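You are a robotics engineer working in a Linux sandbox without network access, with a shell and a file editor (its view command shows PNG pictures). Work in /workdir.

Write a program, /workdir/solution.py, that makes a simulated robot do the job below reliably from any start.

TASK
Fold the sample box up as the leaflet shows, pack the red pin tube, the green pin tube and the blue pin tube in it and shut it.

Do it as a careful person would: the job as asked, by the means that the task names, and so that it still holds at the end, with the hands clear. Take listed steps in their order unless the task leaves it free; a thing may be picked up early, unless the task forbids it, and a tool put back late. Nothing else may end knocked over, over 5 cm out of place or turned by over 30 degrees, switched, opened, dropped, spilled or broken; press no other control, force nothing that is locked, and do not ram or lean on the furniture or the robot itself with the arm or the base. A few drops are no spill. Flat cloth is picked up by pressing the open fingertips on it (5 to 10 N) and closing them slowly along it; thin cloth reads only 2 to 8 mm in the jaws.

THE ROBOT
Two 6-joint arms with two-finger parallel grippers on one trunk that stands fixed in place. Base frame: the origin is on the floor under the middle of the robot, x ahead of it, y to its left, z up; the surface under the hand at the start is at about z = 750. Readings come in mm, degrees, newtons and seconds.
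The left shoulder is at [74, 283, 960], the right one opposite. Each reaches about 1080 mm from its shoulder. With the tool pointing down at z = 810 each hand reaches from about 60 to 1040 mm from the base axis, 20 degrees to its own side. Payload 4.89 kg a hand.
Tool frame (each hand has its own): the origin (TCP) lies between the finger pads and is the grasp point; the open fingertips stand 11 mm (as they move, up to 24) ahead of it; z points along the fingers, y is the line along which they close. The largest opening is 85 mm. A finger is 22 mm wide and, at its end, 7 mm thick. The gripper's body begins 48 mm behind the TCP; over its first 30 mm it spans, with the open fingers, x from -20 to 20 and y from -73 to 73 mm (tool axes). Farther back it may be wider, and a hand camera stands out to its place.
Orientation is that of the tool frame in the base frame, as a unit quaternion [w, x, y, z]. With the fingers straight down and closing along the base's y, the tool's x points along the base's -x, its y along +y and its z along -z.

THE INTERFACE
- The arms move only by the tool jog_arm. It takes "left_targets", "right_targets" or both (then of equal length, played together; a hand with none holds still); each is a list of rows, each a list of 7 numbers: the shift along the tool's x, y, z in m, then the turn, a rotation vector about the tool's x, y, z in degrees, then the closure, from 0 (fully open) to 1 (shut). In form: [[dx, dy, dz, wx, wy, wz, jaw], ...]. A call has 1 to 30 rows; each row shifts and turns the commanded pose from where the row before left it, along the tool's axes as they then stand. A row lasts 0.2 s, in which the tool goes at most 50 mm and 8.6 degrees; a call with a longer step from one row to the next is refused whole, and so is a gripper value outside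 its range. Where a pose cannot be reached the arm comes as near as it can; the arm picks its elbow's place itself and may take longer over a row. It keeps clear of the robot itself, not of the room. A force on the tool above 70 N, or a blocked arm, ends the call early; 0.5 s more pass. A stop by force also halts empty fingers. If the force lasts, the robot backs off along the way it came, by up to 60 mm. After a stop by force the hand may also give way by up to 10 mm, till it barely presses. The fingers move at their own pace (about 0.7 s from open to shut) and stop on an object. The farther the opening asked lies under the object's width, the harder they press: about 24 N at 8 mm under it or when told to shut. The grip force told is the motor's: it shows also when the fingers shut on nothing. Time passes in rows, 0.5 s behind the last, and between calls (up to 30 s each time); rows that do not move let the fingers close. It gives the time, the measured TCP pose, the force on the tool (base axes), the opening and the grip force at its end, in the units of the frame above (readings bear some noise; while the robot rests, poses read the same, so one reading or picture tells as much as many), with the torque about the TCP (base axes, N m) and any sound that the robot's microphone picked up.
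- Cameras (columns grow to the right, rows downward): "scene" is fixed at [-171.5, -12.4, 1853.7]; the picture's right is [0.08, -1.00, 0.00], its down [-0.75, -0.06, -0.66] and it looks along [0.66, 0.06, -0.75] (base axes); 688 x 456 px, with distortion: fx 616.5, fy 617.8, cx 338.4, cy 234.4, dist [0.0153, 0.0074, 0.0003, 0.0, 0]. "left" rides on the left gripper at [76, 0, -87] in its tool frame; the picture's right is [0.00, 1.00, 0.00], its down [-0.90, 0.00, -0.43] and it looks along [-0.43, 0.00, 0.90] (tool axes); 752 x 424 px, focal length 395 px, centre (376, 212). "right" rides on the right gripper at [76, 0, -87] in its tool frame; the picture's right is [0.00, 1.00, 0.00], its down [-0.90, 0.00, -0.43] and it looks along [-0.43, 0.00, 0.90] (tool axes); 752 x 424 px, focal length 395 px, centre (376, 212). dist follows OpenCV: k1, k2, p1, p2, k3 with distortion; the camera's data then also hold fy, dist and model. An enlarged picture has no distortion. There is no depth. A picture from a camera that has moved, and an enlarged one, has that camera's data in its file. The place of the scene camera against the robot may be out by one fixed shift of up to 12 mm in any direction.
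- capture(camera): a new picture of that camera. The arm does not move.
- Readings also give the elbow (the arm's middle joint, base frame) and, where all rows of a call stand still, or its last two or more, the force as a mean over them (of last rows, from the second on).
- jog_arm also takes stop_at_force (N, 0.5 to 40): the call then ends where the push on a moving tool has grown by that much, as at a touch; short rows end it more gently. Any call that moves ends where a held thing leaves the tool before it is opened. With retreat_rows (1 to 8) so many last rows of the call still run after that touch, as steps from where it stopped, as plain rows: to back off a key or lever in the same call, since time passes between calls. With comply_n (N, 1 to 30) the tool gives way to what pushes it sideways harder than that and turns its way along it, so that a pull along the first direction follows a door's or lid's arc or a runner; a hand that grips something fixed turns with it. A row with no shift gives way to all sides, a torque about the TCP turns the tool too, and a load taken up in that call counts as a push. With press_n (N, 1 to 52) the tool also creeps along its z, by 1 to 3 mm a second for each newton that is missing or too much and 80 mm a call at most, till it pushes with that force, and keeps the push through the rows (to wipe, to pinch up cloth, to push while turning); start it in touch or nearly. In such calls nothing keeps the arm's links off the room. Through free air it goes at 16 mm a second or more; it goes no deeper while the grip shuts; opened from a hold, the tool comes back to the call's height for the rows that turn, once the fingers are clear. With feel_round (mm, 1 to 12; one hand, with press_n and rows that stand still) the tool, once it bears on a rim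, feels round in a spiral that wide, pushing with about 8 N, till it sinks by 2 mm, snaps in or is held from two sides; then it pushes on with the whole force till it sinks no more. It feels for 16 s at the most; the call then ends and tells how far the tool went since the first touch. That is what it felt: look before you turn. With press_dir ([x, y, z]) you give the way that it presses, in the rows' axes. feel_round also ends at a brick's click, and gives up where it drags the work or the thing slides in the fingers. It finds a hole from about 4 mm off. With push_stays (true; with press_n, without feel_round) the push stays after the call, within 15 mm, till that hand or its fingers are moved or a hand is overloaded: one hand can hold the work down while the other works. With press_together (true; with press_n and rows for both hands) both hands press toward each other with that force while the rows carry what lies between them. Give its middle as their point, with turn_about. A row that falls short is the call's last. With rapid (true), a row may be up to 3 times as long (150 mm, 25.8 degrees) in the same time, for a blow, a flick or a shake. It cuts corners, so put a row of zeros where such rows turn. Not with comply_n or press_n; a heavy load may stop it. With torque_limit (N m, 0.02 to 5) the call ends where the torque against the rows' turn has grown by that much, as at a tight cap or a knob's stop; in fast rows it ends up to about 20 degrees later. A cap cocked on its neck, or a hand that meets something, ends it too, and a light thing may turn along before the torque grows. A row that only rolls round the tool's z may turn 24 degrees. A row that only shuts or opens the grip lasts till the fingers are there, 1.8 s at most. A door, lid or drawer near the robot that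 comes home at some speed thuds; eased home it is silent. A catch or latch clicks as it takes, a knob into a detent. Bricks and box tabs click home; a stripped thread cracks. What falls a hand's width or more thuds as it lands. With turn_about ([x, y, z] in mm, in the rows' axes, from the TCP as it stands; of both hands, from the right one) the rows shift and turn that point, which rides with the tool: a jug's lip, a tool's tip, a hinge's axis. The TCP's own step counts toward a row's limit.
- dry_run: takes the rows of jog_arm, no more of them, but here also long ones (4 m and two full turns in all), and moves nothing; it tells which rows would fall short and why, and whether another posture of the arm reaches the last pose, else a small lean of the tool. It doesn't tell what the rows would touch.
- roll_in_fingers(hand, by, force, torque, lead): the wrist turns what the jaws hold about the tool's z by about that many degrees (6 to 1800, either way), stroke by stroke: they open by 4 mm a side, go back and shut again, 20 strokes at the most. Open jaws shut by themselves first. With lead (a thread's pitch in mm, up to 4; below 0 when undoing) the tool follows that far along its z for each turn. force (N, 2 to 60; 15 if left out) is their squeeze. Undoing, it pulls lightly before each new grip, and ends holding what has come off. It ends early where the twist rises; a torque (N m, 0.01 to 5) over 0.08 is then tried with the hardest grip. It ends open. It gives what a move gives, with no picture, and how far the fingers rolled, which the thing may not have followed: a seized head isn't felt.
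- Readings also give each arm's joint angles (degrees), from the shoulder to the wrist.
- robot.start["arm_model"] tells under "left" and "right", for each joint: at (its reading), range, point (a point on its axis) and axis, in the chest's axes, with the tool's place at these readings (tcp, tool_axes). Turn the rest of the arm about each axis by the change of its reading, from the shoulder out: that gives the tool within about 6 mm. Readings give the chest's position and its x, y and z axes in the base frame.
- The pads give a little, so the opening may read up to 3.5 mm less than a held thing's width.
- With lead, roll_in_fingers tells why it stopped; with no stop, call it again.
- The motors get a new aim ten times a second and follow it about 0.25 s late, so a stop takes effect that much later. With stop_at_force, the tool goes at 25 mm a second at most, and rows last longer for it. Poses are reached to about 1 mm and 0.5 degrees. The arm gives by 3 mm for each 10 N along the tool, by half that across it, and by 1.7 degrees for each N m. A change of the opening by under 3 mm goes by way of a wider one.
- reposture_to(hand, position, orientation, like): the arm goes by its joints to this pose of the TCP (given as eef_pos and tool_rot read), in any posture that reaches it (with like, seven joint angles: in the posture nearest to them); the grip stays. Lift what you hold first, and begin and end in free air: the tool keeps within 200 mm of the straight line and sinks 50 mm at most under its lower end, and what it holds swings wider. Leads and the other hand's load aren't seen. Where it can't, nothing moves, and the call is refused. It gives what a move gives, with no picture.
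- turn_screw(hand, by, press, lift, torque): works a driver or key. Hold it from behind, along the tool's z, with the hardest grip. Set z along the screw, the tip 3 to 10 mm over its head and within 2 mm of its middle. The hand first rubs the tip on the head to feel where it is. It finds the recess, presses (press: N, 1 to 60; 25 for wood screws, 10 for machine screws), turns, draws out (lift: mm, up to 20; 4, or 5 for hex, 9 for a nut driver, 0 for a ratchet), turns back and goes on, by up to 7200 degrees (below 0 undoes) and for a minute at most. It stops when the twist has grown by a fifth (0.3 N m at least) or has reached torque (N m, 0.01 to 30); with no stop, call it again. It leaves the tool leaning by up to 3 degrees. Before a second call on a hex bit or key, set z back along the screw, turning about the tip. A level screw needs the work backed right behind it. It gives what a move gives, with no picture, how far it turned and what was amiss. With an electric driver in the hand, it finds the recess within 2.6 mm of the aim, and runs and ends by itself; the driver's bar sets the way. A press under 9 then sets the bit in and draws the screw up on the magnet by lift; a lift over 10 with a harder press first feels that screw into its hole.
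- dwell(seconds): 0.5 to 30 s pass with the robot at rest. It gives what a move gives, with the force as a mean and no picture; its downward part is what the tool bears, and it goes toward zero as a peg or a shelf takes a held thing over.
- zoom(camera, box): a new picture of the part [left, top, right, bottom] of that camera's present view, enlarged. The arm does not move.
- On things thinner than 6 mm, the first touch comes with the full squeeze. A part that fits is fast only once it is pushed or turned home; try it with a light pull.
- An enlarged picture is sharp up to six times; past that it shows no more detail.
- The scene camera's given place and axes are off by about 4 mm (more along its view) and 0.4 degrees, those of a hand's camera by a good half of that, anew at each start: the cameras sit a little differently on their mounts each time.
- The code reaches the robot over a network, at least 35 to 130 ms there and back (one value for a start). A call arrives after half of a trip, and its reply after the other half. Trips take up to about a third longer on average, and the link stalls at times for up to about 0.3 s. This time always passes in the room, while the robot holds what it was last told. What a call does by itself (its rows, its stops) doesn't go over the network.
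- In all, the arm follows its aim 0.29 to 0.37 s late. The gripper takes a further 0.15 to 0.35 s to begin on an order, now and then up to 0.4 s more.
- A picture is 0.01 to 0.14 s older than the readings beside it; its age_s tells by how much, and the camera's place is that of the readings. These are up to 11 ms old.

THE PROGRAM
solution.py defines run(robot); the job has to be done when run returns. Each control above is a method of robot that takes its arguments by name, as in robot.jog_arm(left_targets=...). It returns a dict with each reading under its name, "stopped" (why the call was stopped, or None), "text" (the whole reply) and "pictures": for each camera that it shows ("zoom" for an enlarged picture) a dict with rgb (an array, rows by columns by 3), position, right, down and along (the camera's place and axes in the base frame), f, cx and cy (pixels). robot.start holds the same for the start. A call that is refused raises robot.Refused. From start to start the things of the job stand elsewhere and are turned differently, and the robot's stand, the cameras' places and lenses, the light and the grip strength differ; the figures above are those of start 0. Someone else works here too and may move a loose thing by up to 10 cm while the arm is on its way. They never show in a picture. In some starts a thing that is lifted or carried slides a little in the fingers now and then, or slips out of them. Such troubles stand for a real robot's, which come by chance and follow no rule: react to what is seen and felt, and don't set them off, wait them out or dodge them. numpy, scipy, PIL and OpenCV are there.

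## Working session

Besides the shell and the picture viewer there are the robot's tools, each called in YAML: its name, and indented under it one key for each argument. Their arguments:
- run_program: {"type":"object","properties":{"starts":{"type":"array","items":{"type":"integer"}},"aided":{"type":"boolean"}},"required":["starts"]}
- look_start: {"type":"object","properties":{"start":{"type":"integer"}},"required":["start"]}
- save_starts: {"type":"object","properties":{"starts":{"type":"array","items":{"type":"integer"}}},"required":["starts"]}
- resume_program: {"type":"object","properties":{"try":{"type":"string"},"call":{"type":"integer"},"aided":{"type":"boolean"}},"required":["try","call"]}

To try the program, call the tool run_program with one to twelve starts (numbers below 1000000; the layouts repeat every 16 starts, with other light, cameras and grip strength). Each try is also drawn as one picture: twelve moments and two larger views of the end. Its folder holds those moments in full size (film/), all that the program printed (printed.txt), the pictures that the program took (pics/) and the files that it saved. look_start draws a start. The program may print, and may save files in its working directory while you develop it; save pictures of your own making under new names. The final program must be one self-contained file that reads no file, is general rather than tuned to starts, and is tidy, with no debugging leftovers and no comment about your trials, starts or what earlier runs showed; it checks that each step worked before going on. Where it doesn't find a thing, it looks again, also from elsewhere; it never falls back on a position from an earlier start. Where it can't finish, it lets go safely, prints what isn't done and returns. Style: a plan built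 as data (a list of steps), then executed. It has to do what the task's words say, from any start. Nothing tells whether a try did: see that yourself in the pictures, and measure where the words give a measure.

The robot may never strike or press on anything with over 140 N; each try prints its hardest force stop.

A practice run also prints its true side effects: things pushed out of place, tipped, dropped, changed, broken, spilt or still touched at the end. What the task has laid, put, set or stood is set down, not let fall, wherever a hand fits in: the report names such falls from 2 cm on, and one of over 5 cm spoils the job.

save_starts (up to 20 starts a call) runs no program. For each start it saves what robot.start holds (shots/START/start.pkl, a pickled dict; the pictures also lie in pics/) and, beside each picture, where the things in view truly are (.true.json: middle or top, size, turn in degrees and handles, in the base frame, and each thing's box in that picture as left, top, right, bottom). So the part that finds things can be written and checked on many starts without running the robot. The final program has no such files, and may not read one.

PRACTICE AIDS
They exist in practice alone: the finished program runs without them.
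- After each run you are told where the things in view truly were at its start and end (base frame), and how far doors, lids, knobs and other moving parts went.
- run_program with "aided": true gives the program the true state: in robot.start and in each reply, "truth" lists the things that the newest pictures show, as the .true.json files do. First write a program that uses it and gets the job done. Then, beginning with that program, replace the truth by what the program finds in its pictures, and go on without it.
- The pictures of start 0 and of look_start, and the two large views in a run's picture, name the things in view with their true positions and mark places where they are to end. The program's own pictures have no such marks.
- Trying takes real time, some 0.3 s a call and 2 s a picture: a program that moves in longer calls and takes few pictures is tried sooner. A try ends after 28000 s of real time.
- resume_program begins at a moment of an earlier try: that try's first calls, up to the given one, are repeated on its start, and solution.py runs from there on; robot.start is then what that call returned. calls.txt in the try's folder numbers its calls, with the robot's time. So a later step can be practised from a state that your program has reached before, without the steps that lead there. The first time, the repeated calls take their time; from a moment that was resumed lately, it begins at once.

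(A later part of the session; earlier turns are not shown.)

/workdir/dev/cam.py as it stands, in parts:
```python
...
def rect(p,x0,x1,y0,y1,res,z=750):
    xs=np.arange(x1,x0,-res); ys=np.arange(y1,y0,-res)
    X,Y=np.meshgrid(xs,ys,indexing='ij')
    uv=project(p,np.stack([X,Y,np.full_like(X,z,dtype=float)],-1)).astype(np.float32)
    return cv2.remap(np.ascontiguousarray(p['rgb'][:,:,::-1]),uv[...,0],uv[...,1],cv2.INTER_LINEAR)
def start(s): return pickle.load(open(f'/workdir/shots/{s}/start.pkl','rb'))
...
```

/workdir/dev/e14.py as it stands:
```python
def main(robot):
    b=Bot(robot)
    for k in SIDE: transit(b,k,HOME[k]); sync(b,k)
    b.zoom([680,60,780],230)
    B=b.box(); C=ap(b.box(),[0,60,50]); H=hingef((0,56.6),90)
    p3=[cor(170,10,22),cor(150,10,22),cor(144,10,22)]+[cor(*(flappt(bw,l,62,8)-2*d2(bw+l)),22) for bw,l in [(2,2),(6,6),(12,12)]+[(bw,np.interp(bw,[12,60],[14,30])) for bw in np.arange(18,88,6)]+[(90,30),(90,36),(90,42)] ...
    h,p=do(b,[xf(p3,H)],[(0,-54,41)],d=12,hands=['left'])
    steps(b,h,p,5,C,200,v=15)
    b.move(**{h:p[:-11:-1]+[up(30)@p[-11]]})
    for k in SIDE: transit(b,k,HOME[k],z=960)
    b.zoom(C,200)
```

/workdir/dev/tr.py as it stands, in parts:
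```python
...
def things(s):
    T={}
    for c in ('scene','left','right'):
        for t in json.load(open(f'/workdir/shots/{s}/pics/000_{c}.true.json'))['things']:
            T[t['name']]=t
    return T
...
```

View /workdir/dev/v.png

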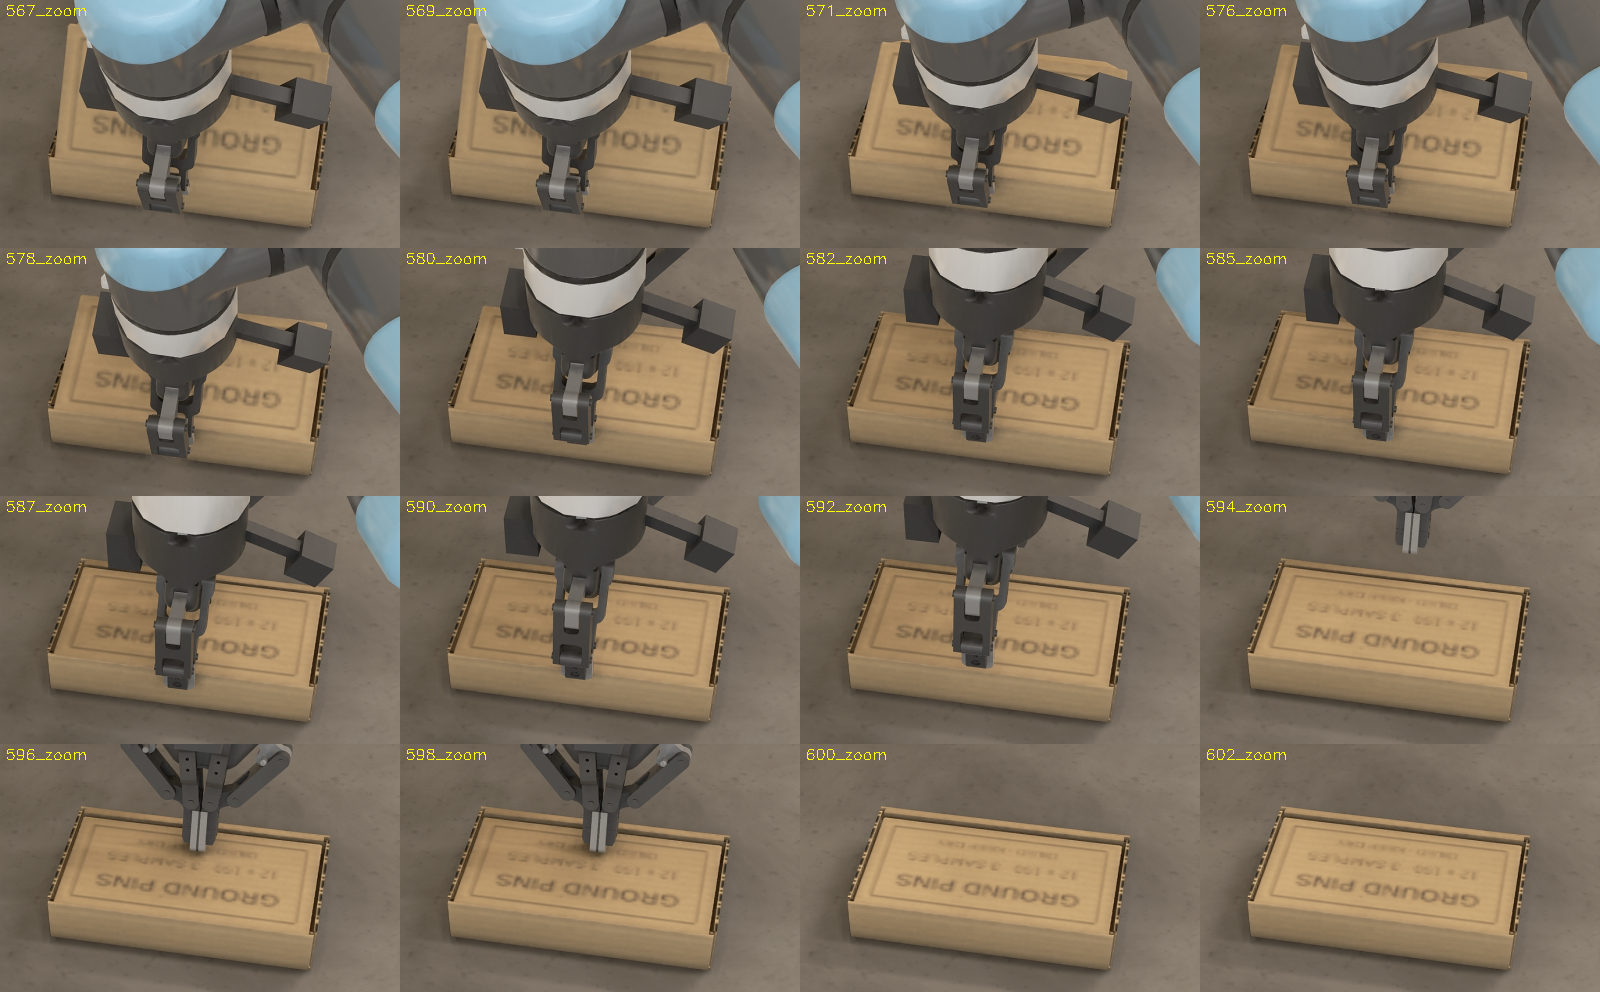

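```bash
cd /workdir
cat dev/cam.py dev/tr.py; ls shots/0 shots/0/pics; python3 - <<'E'
import json,pickle
print(open('/workdir/shots/0/pics/000_scene.true.json').read()[:1500])
s=pickle.load(open('/workdir/shots/0/start.pkl','rb'))
print(s.keys()); print({k:(v if k!='rgb' else v.shape) for k,v in s['pictures']['scene'].items()}); print({k:(v if k!='rgb' else v.shape) for k,v in s['pictures']['left'].items()})
E
```

```text
import numpy as np, cv2, pickle, json
def project(p,P):
    P=np.asarray(P,float); d=P-np.asarray(p['position'])
    z=d@np.asarray(p['along']); x=d@np.asarray(p['right'])/z; y=d@np.asarray(p['down'])/z
    if p.get('dist') is not None:
        k1,k2,p1,p2,k3=p['dist']; r2=x*x+y*y; k=1+k1*r2+k2*r2*r2+k3*r2**3
        x,y=x*k+2*p1*x*y+p2*(r2+2*x*x), y*k+p1*(r2+2*y*y)+2*p2*x*y
    return np.stack([p['f']*x+p['cx'],p.get('fy',p['f'])*y+p['cy']],-1)
def rect(p,x0,x1,y0,y1,res,z=750):
    xs=np.arange(x1,x0,-res); ys=np.arange(y1,y0,-res)
    X,Y=np.meshgrid(xs,ys,indexing='ij')
    uv=project(p,np.stack([X,Y,np.full_like(X,z,dtype=float)],-1)).astype(np.float32)
    return cv2.remap(np.ascontiguousarray(p['rgb'][:,:,::-1]),uv[...,0],uv[...,1],cv2.INTER_LINEAR)
def start(s): return pickle.load(open(f'/workdir/shots/{s}/start.pkl','rb'))
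def loadpic(f):
    p=json.load(open(f[:-4]+'.json')); p['rgb']=cv2.imread(f)[:,:,::-1].copy()
    for k in ('position','right','down','along'): p[k]=np.array(p[k])
    return p
import json, numpy as np, pickle
def things(s):
    T={}
    for c in ('scene','left','right'):
        for t in json.load(open(f'/workdir/shots/{s}/pics/000_{c}.true.json'))['things']:
            T[t['name']]=t
    return T
if __name__=='__main__':
  for s in range(16):
    T=things(s)
    b=T['sample box']
    d=pickle.load(open(f'/workdir/shots/{s}/start.pkl','rb'))
    print(s,b['centre'],b['size'],b['yaw'],T['sample box inside']['size'],d['chest position'],d['left_eef_pos'],d['right_eef_pos'])
    for n,t in T.items():
        if 'sample box' not in n: print('    ',n,t.get('centre'),t.get('size'),t.get('yaw'))
  for s in range(16):
    T=things(s); b=T['sample box']
    a=np.radians(b['yaw']); R=np.array([[np.cos(a),np.sin(a),0],[-np.sin(a),np.cos(a),0],[0,0,1]])
    print(s,b['size'])
    if s<4:
      for n in sorted(T):
        t=T[n]
        if 'pivot' in t: print('   ',n, np.round(R@(np.array(t['centre'])-b['centre'])), np.round(R@(np.array(t['pivot'])-b['centre'])), np.round(R@t['axis'],1), [np.round(R@(np.array(h)-b['centre'])) for h in t.get('handles',[])],t['now'],t['shut_open'])
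shots/0:
pics
start.pkl

shots/0/pics:
000_left.json
000_left.png
000_left.true.json
000_right.json
000_right.png
000_right.true.json
000_scene.json
000_scene.png
000_scene.true.json
{"time_s": 0.0, "things": [{"name": "sample box", "centre": [769.0, 74.0, 751.0], "size": [193.0, 113.0, 3.0], "yaw": -62.0, "tilt": 0, "foot_top_z": [750.0, 753.0], "box": [294, 219, 389, 278]}, {"name": "red pin tube", "centre": [454.0, -95.0, 760.0], "size": [160.0, 20.0, 20.0], "yaw": 59.0, "tilt": 0, "foot_top_z": [750.0, 770.0], "box": [378, 346, 442, 380]}, {"name": "sample box inside", "top": [771.0, 75.0, 753.0], "size": [166.0, 76.0], "yaw": -62.0}, {"name": "green pin tube", "centre": [482.0, 82.0, 760.0], "size": [160.0, 20.0, 20.0], "yaw": -156.0, "tilt": 0, "foot_top_z": [750.0, 770.0], "box": [309, 317, 340, 375]}, {"name": "blue pin tube", "centre": [621.0, -139.0, 760.0], "size": [160.0, 20.0, 20.0], "yaw": -85.0, "tilt": 0, "foot_top_z": [750.0, 770.0], "box": [397, 296, 472, 309]}, {"name": "sample box left back ear", "centre": [781.0, 211.0, 751.0], "handles": [[799.0, 211.0, 751.0]], "moves": "turns", "axis": [0.47, -0.88, 0.0], "pivot": [761.0, 202.0, 751.0], "now": 0.0, "shut_open": [90.0, 0.0], "box": [277, 230, 293, 248]}, {"name": "sample box left side", "centre": [715.0, 176.0, 751.0], "moves": "turns", "axis": [0.88, 0.47, 0.0], "pivot": [724.0, 159.0, 751.0], "now": 0.0, "shut_open": [90.0, 0.0], "box": [279, 243, 311, 282]}, {"name": "sample box right front ear", "centre": [756.0, -64.0, 751.0], "handles": [[739.0, -69.0, 751.0]], "moves": "turns", "axis": [-0.47, 0.88, 0.0], "pivot": [777.0, -54.0, 751.0], "now": 0.0, "shut_open": [90.0, 0.0], "
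dict_keys(['stopped', 'text', 'time', 'left_eef_pos', 'left_tool_rot', 'left_force', 'left_moment', 'left_finger_gap', 'left_finger_force', 'left_joint angles', 'left_elbow', 'right_eef_pos', 'right_tool_rot', 'right_force', 'right_moment', 'right_finger_gap', 'right_finger_force', 'right_joint angles', 'right_elbow', 'chest position', 'chest axes', 'pictures', 'arm_model'])
{'position': array([-171.5,  -12.4, 1853.7]), 'right': array([ 0.0838, -0.9965,  0.    ]), 'down': array([-0.7485, -0.0629, -0.6601]), 'along': array([ 0.6578,  0.0553, -0.7512]), 'f': 616.5, 'cx': 338.4, 'cy': 234.4, 'fy': 617.8, 'dist': array([0.0153, 0.0074, 0.0003, 0.    , 0.    ]), 'model': 'radial', 'age_s': 0.126, 'rgb': (456, 688, 3)}
{'position': array([ 609.9,  349. , 1164.5]), 'right': array([-9.0e-04,  1.0e+00,  1.5e-03]), 'down': array([9.025e-01, 2.000e-04, 4.306e-01]), 'along': array([ 0.4306,  0.0018, -0.9025]), 'f': 394.7, 'cx': 376.0, 'cy': 212.0, 'age_s': 0.112, 'rgb': (424, 752, 3)}
```

```bash
cd /workdir/dev; cat > top.py <<'E'
from cam import *
from tr import things
ims=[]
for s in range(16):
    st=start(s); p=st['pictures']['scene']; im=rect(p,150,1400,-650,750,3.3)
    im=(255*(im/255.)**0.8).astype(np.uint8)
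    f=lambda x,y:(int((750-y)/3.3),int((1400-x)/3.3))
    for x in (400,600,800,1000,1200):
        for y in (-400,-200,0,200,400,600): cv2.circle(im,f(x,y),1 if (x,y)!=(600,0) else 3,(0,255,255),-1)
    cv2.putText(im,f"{s} {np.round(p['position']).astype(int)}",(5,15),0,.45,(0,255,255),1)
    ims.append(im)
cv2.imwrite('v.png',np.vstack([np.hstack(ims[i:i+4]) for i in range(0,16,4)]))
E
python3 top.py
```

```text
(no output)
```

View /workdir/dev/v.png

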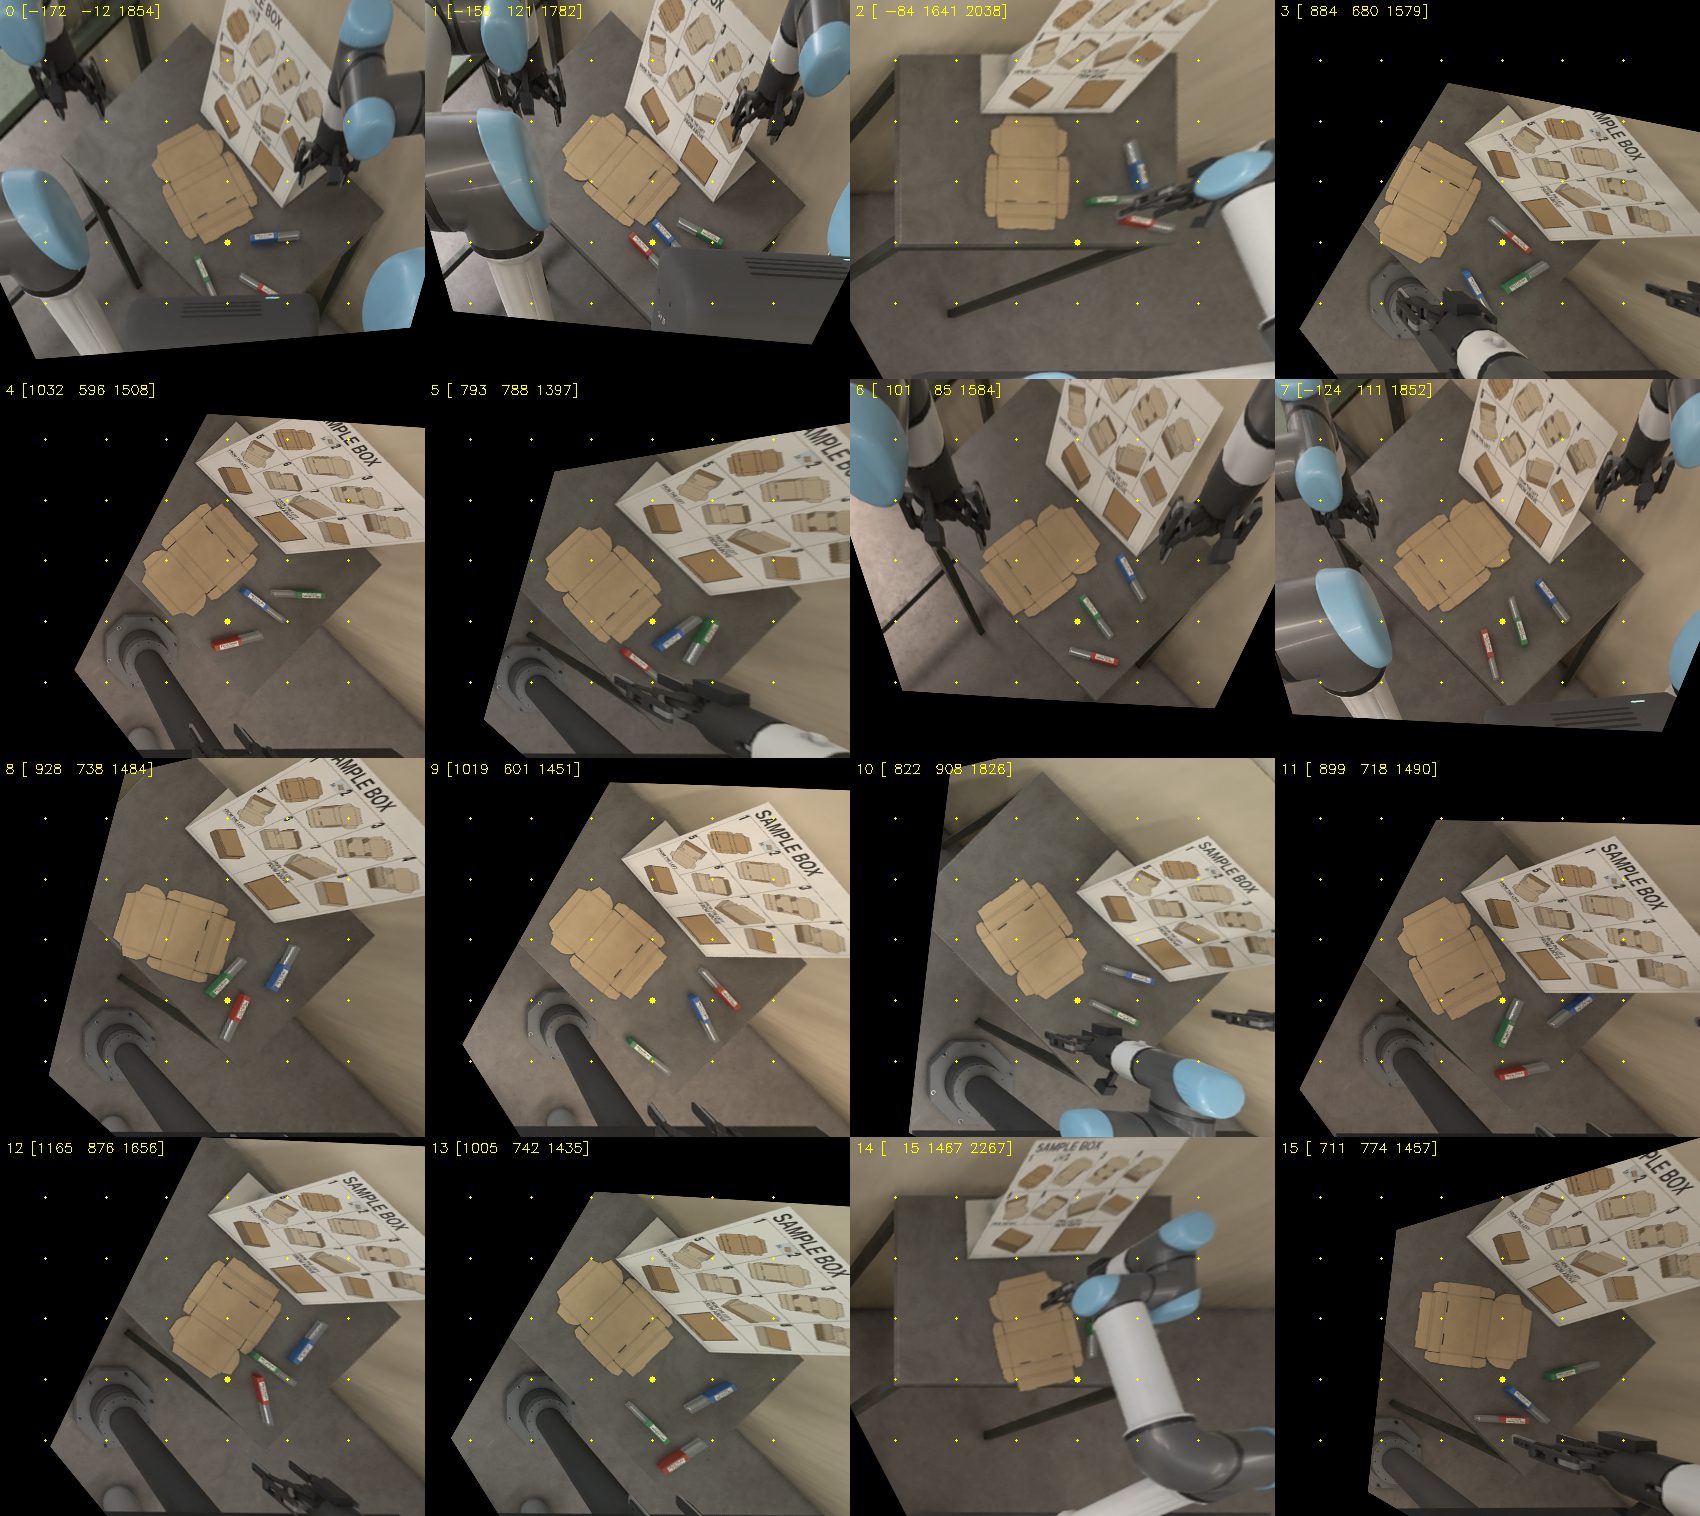

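```bash
cd /workdir; for r in 013 020 024; do echo "== $r"; cat runs/${r}_*/log.txt | grep -v sync | sed -E 's/ gap [0-9.]+ [0-9.]+ $//; s/err \[[^]]*\] //' | cut -c1-150; done
```

```text
== 013
  t=5.7 left pos [758.2 124.4 776.5] 0.2deg F [-7.0, 1.5, 21.5]
  t=9.1 left pos [687.3  77.5 776.5] 0.8deg F [5.0, 4.3, 18.5]
  t=10.7 left pos [684.   75.5 805. ] 0.1deg F [-0.2, 0.0, 0.7]
 |  | [([706.0, 89.0, 751.0], -41.0, 0)]
plan left (0, 0, (40, 0, 3), 0, 15, 43, 47, 47)
  t=24.5 right pos [740.4  59.3 775.6] 0.3deg F [-10.5, -4.2, 29.7]
  t=33.0 left pos [602.7 178.1 808.9] 0.2deg F [0.3, -0.2, -0.2]
 | LS 16 | [([711.0, 88.0, 751.0], -40.0, 0)]
  t=38.6 left pos [643.5 142.3 795.2] 0.3deg F [-5.4, 5.0, 4.0]
 | LBE -8, LFE -8, LS 138 | [([711.0, 88.0, 751.0], -40.0, 0)]
[-3.5, 3.4, 3.0]
 | LBE -10, LFE -10, LS 139 | [([712.0, 88.0, 751.0], -40.0, 0)]
  t=61.5 left pos [611.2 171.  800.9] 0.1deg F [-0.8, 0.2, 0.3]
 | LS 83 | [([712.0, 88.0, 751.0], -40.0, 0)]
 | LS 83 | [([712.0, 88.0, 751.0], -40.0, 0)]
plan right (0, 0, (-40, 0, 3), 120, 27, 51, 33, 39)
  t=77.5 left pos [683.6 126.3 774.4] 0.7deg F [-8.2, 2.0, 32.1]
  t=92.3 right pos [816.4   0.2 809.7] 0.3deg F [-0.8, 0.4, -0.7]
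 | LS 83, RS 17 | [([711.0, 88.0, 751.0], -41.0, 0)]
  t=98.6 right pos [772.2  37.3 791.8] 0.5deg F [5.3, -7.7, 18.3]
 | LS 83, RBE -43, RFE -43, RS 151 | [([711.0, 89.0, 751.0], -41.0, 0)]
  t=101.0 right pos [806.4   6.6 800.7] 0.2deg F [0.3, -0.9, -0.8]
 | LS 83, RBE -28, RFE -28, RS 79 | [([711.0, 89.0, 751.0], -41.0, 0)]
 | LS 83, RBE -28, RFE -28, RS 79 | [([711.0, 89.0, 751.0], -41.0, 0)]
plan right (0, 0, (40, 0, 3), 80, 40, 38, 61, 41)
  t=123.6 left pos [753.5  73.3 773.2] 0.3deg F [-3.5, 0.1, 12.4]
  t=137.1 right pos [643.2 111.7 786.5] 0.4deg F [0.9, 0.7, 0.1]
 | LFE 153, LS 81, RBE -28, RFE -28, RS 79 | [([711.0, 89.0, 751.0], -41.0, 0)]
  t=140.4 right pos [599.3  72.5 785.9] 0.2deg F [-1.2, 0.2, -1.2]
 | LFE 80, LS 79, RBE -28, RFE -28, RS 79 | [([711.0, 89.0, 751.0], -41.0, 0)]
 | LFE 80, LS 79, RBE -28, RFE -28, RS 79 | [([711.0, 89.0, 751.0], -41.0, 0)]
plan left (0, 1, (40, -25, 3), 280, 27, 49, 56, 39)
  t=167.1 right pos [719.5  34.8 775.3] 0.2deg F [-3.0, -1.1, 8.0]
  t=175.9 left pos [667.3 153.7 787.2] 0.1deg F [0.3, 0.3, 0.0]
 | LBE 167, LFE 80, LS 78, RBE -28, RFE -28, RS 79 | [([712.0, 89.0, 751.0], -41.0, 0)]
  t=179.4 left pos [711.6 202.4 786.2] 0.2deg F [0.1, -0.1, 0.3]
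 | LBE 88, LFE 80, LS 78, RFE -28, RS 79 | [([712.0, 89.0, 751.0], -41.0, 0)]
 | LBE 88, LFE 80, LS 78, RFE -28, RS 79 | [([712.0, 89.0, 751.0], -41.0, 0)]
plan right (0, 1, (-40, 25, 3), 200, 15, 63, 27, 20)
  t=200.4 left pos [693.  137.5 776.1] 0.2deg F [-1.5, 2.6, 7.9]
  t=211.7 right pos [743.9  26.2 786.4] 0.3deg F [-0.5, 0.1, -0.2]
 | LBE 88, LFE 80, LS 78, RBE -28, RFE 150, RS 78 | [([712.0, 88.0, 751.0], -41.0, 0)]
  t=215.0 right pos [712.2 -22.6 787.3] 0.3deg F [0.3, -0.5, 0.1]
 | LBE 88, LFE 80, LS 78, RFE 78, RS 78 | [([712.0, 88.0, 751.0], -41.0, 0)]
 | LBE 88, LFE 80, LS 78, RFE 78, RS 78 | [([712.0, 88.0, 751.0], -41.0, 0)]
plan left (0, 0, (0, -25, 3), 240, 40, 60, 13, 26)
  t=241.3 right pos [680.8  64.8 773.4] 0.5deg F [-0.5, 0.1, 6.2]
  t=251.6 left pos [782.4  55.5 788.1] 0.2deg F [-0.5, 1.0, 0.2]
 | LBE 88, LFE 80, LS 78, RBE 165, RFE 78, RS 71 | [([712.0, 88.0, 751.0], -41.0, 0)]
  t=255.1 left pos [824.  105.  787.4] 0.2deg F [0.2, 0.2, -0.2]
 | LFE 80, LS 78, RBE 87, RFE 78, RS 71 | [([712.0, 88.0, 751.0], -41.0, 0)]
 | LBE 88, LFE 80, LS 78, RBE 87 | [([712.0, 88.0, 751.0], -41.0, 0)]
== 020
 | IW 19, LBE 88, LFE 80, LS 78, RBE 87, RFE 78, RS 71, WT 4 | [([716.0, 90.0, 751.0], -40.0, 0)]
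 | IW 19, LBE 88, LFE 80, LS 78, RBE 87, RFE 78, RS 71, WT 4 | [([716.0, 90.0, 751.0], -40.0, 0)]
plan left (0, 0, (40, 0, 3), 0, 15, 39, 60, 46)
  t=330.6 right pos [752.3  60.5 775.8] 0.3deg F [-5.6, -1.8, 17.0]
  t=339.8 left pos [614.5 173.6 796.4] 0.2deg F [-0.7, -0.3, 0.6]
10 | IW 19, LBE 88, LFE 80, LS 83, RBE 87, RFE 78, RS 71, WT 4 | [([716.0, 90.0, 751.0], -40.0, 0)]
 | IW 19, LBE 88, LFE 80, LS 83, RBE 87, RFE 78, RS 71, WT 4 | [([716.0, 90.0, 751.0], -40.0, 0)]
plan right (0, 0, (-40, 0, 3), 120, 15, 63, 36, 50)
  t=360.7 left pos [686.5 122.1 775.8] 0.6deg F [-7.4, -1.5, 20.0]
  t=376.2 right pos [815.2   4.6 795.6] 0.5deg F [0.1, -0.7, -0.2]
10 | IW 19, LBE 88, LFE 80, LS 83, RBE 87, RFE 78, RS 80, WT 4 | [([716.0, 90.0, 751.0], -40.0, 0)]
 | IW 19, LBE 88, LFE 80, LS 83, RBE 87, RFE 78, RS 80, WT 4 | [([716.0, 90.0, 751.0], -40.0, 0)]
plan right (0, 0, (0, 35, 3), 60, 27, 45, 64, 46)
  t=404.5 left pos [748.6 120.6 774.3] 0.3deg F [-2.5, 1.2, 30.7]
  t=414.1 right pos [645.    5.8 801.9] 0.6deg F [-5.2, -5.4, 2.6]
13 | FW 10, IW 71, LBE 88, LFE 80, LS 83, RBE 87, RFE 78, RS 80, WT 23 | [([717.0, 90.0, 751.0], -40.0, 0)]
  t=416.4 right pos [659.4  21.2 831.7] 0.4deg F [-1.5, -2.4, 0.1]
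5 | FW 44, IW 56, LBE 88, LFE 80, LS 83, RBE 87, RFE 78, RS 80, WT 17 | [([717.0, 90.0, 751.0], -40.0, 0)]
  t=419.4 right pos [686.6  54.  829.8] 0.3deg F [-2.3, -0.4, 2.6]
10 | FW 83, IW 58, LBE 88, LFE 88, LS 80, RBE 87, RFE 88, RS 77, WT 17 | [([717.0, 90.0, 751.0], -40.0, 0)]
  t=422.8 right pos [650.8  11.9 858.8] 0.3deg F [0.6, 0.0, 0.2]
 | FW 40, IW 34, LBE 88, LFE 80, LS 80, RBE 87, RFE 78, RS 77, WT 9 | [([717.0, 90.0, 751.0], -40.0, 0)]
 | FW 40, IW 34, LBE 88, LFE 80, LS 80, RBE 87, RFE 78, RS 77, WT 9 | [([717.0, 90.0, 751.0], -40.0, 0)]
plan right (0, 0, (-50, 15, 3), 60, 40, 46, 58, 15)
  t=447.0 left pos [703.6 138.4 772.9] 0.3deg F [-4.7, 2.6, 37.9]
  t=463.1 right pos [673.9  38.3 822.2] 0.3deg F [0.0, -3.1, 2.3]
7 | FW 82, IW 54, LBE 88, LFE 87, LS 79, RBE 87, RFE 87, RS 75, WT 15 | [([716.0, 90.0, 751.0], -40.0, 0)]
  t=465.3 right pos [679.2  45.  816.9] 0.2deg F [-0.4, -0.2, 3.8]
2 | FW 87, IW 61, LBE 88, LFE 89, LS 79, RBE 87, RFE 89, RS 75, WT 17 | [([717.0, 90.0, 751.0], -40.0, 0)]
  t=467.4 right pos [681.6  47.8 812.9] 0.3deg F [1.2, -0.2, 5.0]
4 | FW 85, IW 78, LBE 88, LFE 88, LS 79, RBE 87, RFE 88, RS 75, WT 21 | [([717.0, 90.0, 751.0], -40.0, 0)]
  t=468.9 right pos [683.9  50.5 812.8] 0.8deg F [3.0, 4.2, 12.4]
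6 | FW 85, IW 90, LBE 88, LFE 88, LS 79, RBE 87, RFE 88, RS 76, WT 16 | [([717.0, 90.0, 751.0], -40.0, 0)]
  t=471.2 right pos [686.   52.7 811. ] 1.0deg F [3.7, 6.9, 27.1]
8 | FW 88, IW 104, LBE 88, LFE 89, LS 79, RBE 87, RFE 89, RS 78, WT 12 | [([717.0, 90.0, 751.0], -40.0, 0)]
  t=472.4 right pos [685.8  52.5 806.5] 1.4deg F [0.7, 4.3, 32.4]
10 | FW 89, IW 111, LBE 88, LFE 89, LS 80, RBE 87, RFE 89, RS 80, WT 18 | [([717.0, 90.0, 751.0], -40.0, 0)]
  t=474.3 right pos [685.3  52.1 804.6] 1.0deg F [3.8, 5.0, 26.7]
 | FW 90, IW 115, LBE 88, LFE 89, LS 81, RBE 87, RFE 89, RS 81, WT 20 | [([717.0, 90.0, 751.0], -40.0, 0)]
  t=475.5 right pos [685.   51.5 803.1] 1.3deg F [4.0, 3.7, 31.7]
 | FW 90, IW 118, LBE 88, LFE 89, LS 82, RBE 87, RFE 89, RS 82, WT 24 | [([717.0, 90.0, 751.0], -40.0, 0)]
  t=476.9 right pos [684.4  51.  800.4] 0.9deg F [-0.5, -2.1, 35.4]
 | FW 90, IW 118, LBE 88, LFE 89, LS 84, RBE 87, RFE 89, RS 84, WT 33 | [([717.0, 90.0, 751.0], -40.0, 0)]
 | FW 91, IW 120, LBE 88, LFE 90, LS 87, RBE 87, RFE 90, RS 87, WT 59 | [([717.0, 90.0, 751.0], -40.0, 0)]
== 024
 | FW 91, IW 120, LBE 88, LFE 90, LS 87, RBE 87, RFE 90, RS 87, WT 59 | [([717.0, 90.0, 751.0], -40.0, 0)]
  t=486.3 right pos [681.3  49.5 794.2] 0.1deg F [0.2, 0.4, 0.1]
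 | FW 90, IW 120, LBE 88, LFE 90, LS 86, RBE 87, RFE 90, RS 86, WT 46 | [([714.0, 89.0, 752.0], -40.0, 0)]
[np.float64(-1.9526646191342607), np.float64(-1.9526646191342607)]
  t=495.3 left pos [615.1 109.5 816. ] 0.2deg F [-0.2, 0.1, 2.5] gap 0.2 26.1 stopped in row 8 (right hand): the held thing left the tool; the command
 | FW 90, IW 113, LBE 88, LFE 90, LS 87, RBE 87, RFE 90, RS 87, WT 57 | [([714.0, 89.0, 751.0], -40.0, 0)]
  t=496.9 right pos [681.1  49.2 794.3] 0.2deg F [-1.0, -1.4, 0.5]
 | FW 90, IW 119, LBE 88, LFE 90, LS 87, RBE 87, RFE 90, RS 87, WT 56 | [([714.0, 90.0, 752.0], -40.0, 0)]
  t=498.8 right pos [681.   48.7 794.2] 0.3deg F [-0.4, -0.6, 0.5]
 | FW 91, IW 121, LBE 88, LFE 90, LS 87, RBE 87, RFE 90, RS 87, WT 57 | [([714.0, 90.0, 752.0], -40.0, 0)]
  t=500.2 right pos [681.   48.7 794.2] 0.3deg F [-0.6, -0.9, 0.3]
 | FW 91, IW 121, LBE 88, LFE 90, LS 87, RBE 87, RFE 90, RS 87, WT 58 | [([714.0, 90.0, 752.0], -40.0, 0)]
  t=502.1 left pos [615.3 110.5 814.4] 0.9deg F [-5.0, -0.5, 32.6]
 | FW 91, IW 119, LBE 88, LFE 90, LS 87, RBE 87, RFE 90, RS 87, WT 60 | [([715.0, 90.0, 752.0], -40.0, 0)]
  t=503.3 left pos [615.5 110.7 814. ] 1.2deg F [-5.4, 2.7, 41.1]
 | FW 91, IW 115, LBE 88, LFE 90, LS 87, RBE 87, RFE 90, RS 87, WT 65 | [([715.0, 90.0, 752.0], -40.0, 0)]
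  t=505.4 right pos [680.8  49.  794.6] 0.3deg F [-1.2, 0.4, 0.1]
   >> ['heard: click, click']
 | FW 91, IW 91, LBE 88, LFE 90, LS 89, RBE 87, RFE 90, RS 89, WT 89 | [([715.0, 90.0, 752.0], -40.0, 0)]
  t=508.4 left pos [614.7 108.6 836.5] 0.2deg F [-0.9, -0.7, -0.3]
 | FW 89, IW 94, LBE 88, LFE 90, LS 89, RBE 87, RFE 90, RS 89, WT 85 | [([716.0, 90.0, 752.0], -40.0, 0)]
  t=514.4 right pos [681.6  49.1 793.6] 0.2deg F [0.2, 0.2, -1.0]
 | FW 89, IW 94, LBE 88, LFE 90, LS 89, RBE 87, RFE 90, RS 89, WT 85 | [([716.0, 90.0, 751.0], -40.0, 0)]
  t=515.9 right pos [682.1  49.5 876.4] 0.2deg F [0.8, 0.6, 0.6]
 | FW 89, IW 94, LBE 88, LFE 90, LS 89, RBE 87, RFE 90, WT 85 | [([716.0, 90.0, 751.0], -40.0, 0)]
```

```bash
cd /workdir/dev; python3 - <<'E'
import cv2,numpy as np
from tr import things
ims=[cv2.imread(f'/workdir/shots/{s}/pics/000_{c}.png') for s in (1,2,10) for c in ('left','right')]
cv2.imwrite('v.png',np.vstack([np.hstack(ims[i:i+2]) for i in (0,2,4)]))
for s in range(16):
    T=things(s); tb=[t for n,t in T.items() if 'tube' in n]; P=[]
    for t in tb:
        a=np.radians(t['yaw']); P.append(np.array(t['centre'][:2])+np.linspace(-80,80,33)[:,None]*[np.cos(a),np.sin(a)])
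    print(s,len(tb),[round(min(np.linalg.norm(P[i][:,None]-P[j][None],axis=2).min() for j in range(len(P)) if j!=i)) for i in range(len(P))],[round(min(np.linalg.norm(P[i][16]-P[j],axis=1).min() for j in range(len(P)) if j!=i)) for i in range(len(P))],[(t['centre'],t['yaw']) for n,t in T.items() if 'leaf' in n or n=='sample box'])
E
```

```text
0 3 [104, 104, 123] [151, 109, 166] [([769.0, 74.0, 751.0], -62.0)]
1 3 [79, 63, 63] [81, 87, 68] [([801.0, 71.0, 751.0], -40.0), ([937.0, -124.0, 883.0], -137.0)]
2 3 [62, 32, 32] [86, 67, 108] [([774.0, 191.0, 751.0], -92.0)]
3 3 [68, 68, 79] [145, 85, 86] [([769.0, 234.0, 751.0], 62.0), ([827.0, -80.0, 883.0], -139.0)]
4 3 [80, 50, 50] [142, 96, 50] [([830.0, 74.0, 751.0], 42.0)]
5 3 [72, 46, 46] [72, 65, 78] [([696.0, 151.0, 751.0], -46.0)]
6 3 [77, 77, 155] [86, 126, 164] [([774.0, 155.0, 751.0], -142.0)]
7 3 [114, 100, 100] [115, 114, 126] [([779.0, 189.0, 751.0], -141.0)]
8 3 [84, 84, 84] [109, 84, 132] [([818.0, 150.0, 751.0], -17.0)]
9 3 [80, 182, 80] [87, 213, 101] [([759.0, 125.0, 751.0], -41.0)]
10 2 [120, 120] [131, 130] [([832.0, 193.0, 751.0], 125.0), ([877.0, -191.0, 883.0], -134.0)]
11 3 [95, 95, 126] [111, 135, 167] [([709.0, 164.0, 751.0], -62.0), ([857.0, -58.0, 883.0], -141.0)]
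12 3 [47, 47, 55] [100, 54, 135] [([848.0, 16.0, 751.0], 55.0)]
13 3 [70, 70, 114] [72, 134, 144] [([786.0, 118.0, 751.0], -46.0), ([922.0, -73.0, 883.0], -135.0)]
14 3 [86, 86, 98] [148, 125, 101] [([718.0, 144.0, 751.0], -77.0)]
15 3 [40, 114, 40] [89, 180, 49] [([775.0, 149.0, 751.0], 172.0), ([984.0, -89.0, 883.0], -135.0)]
```

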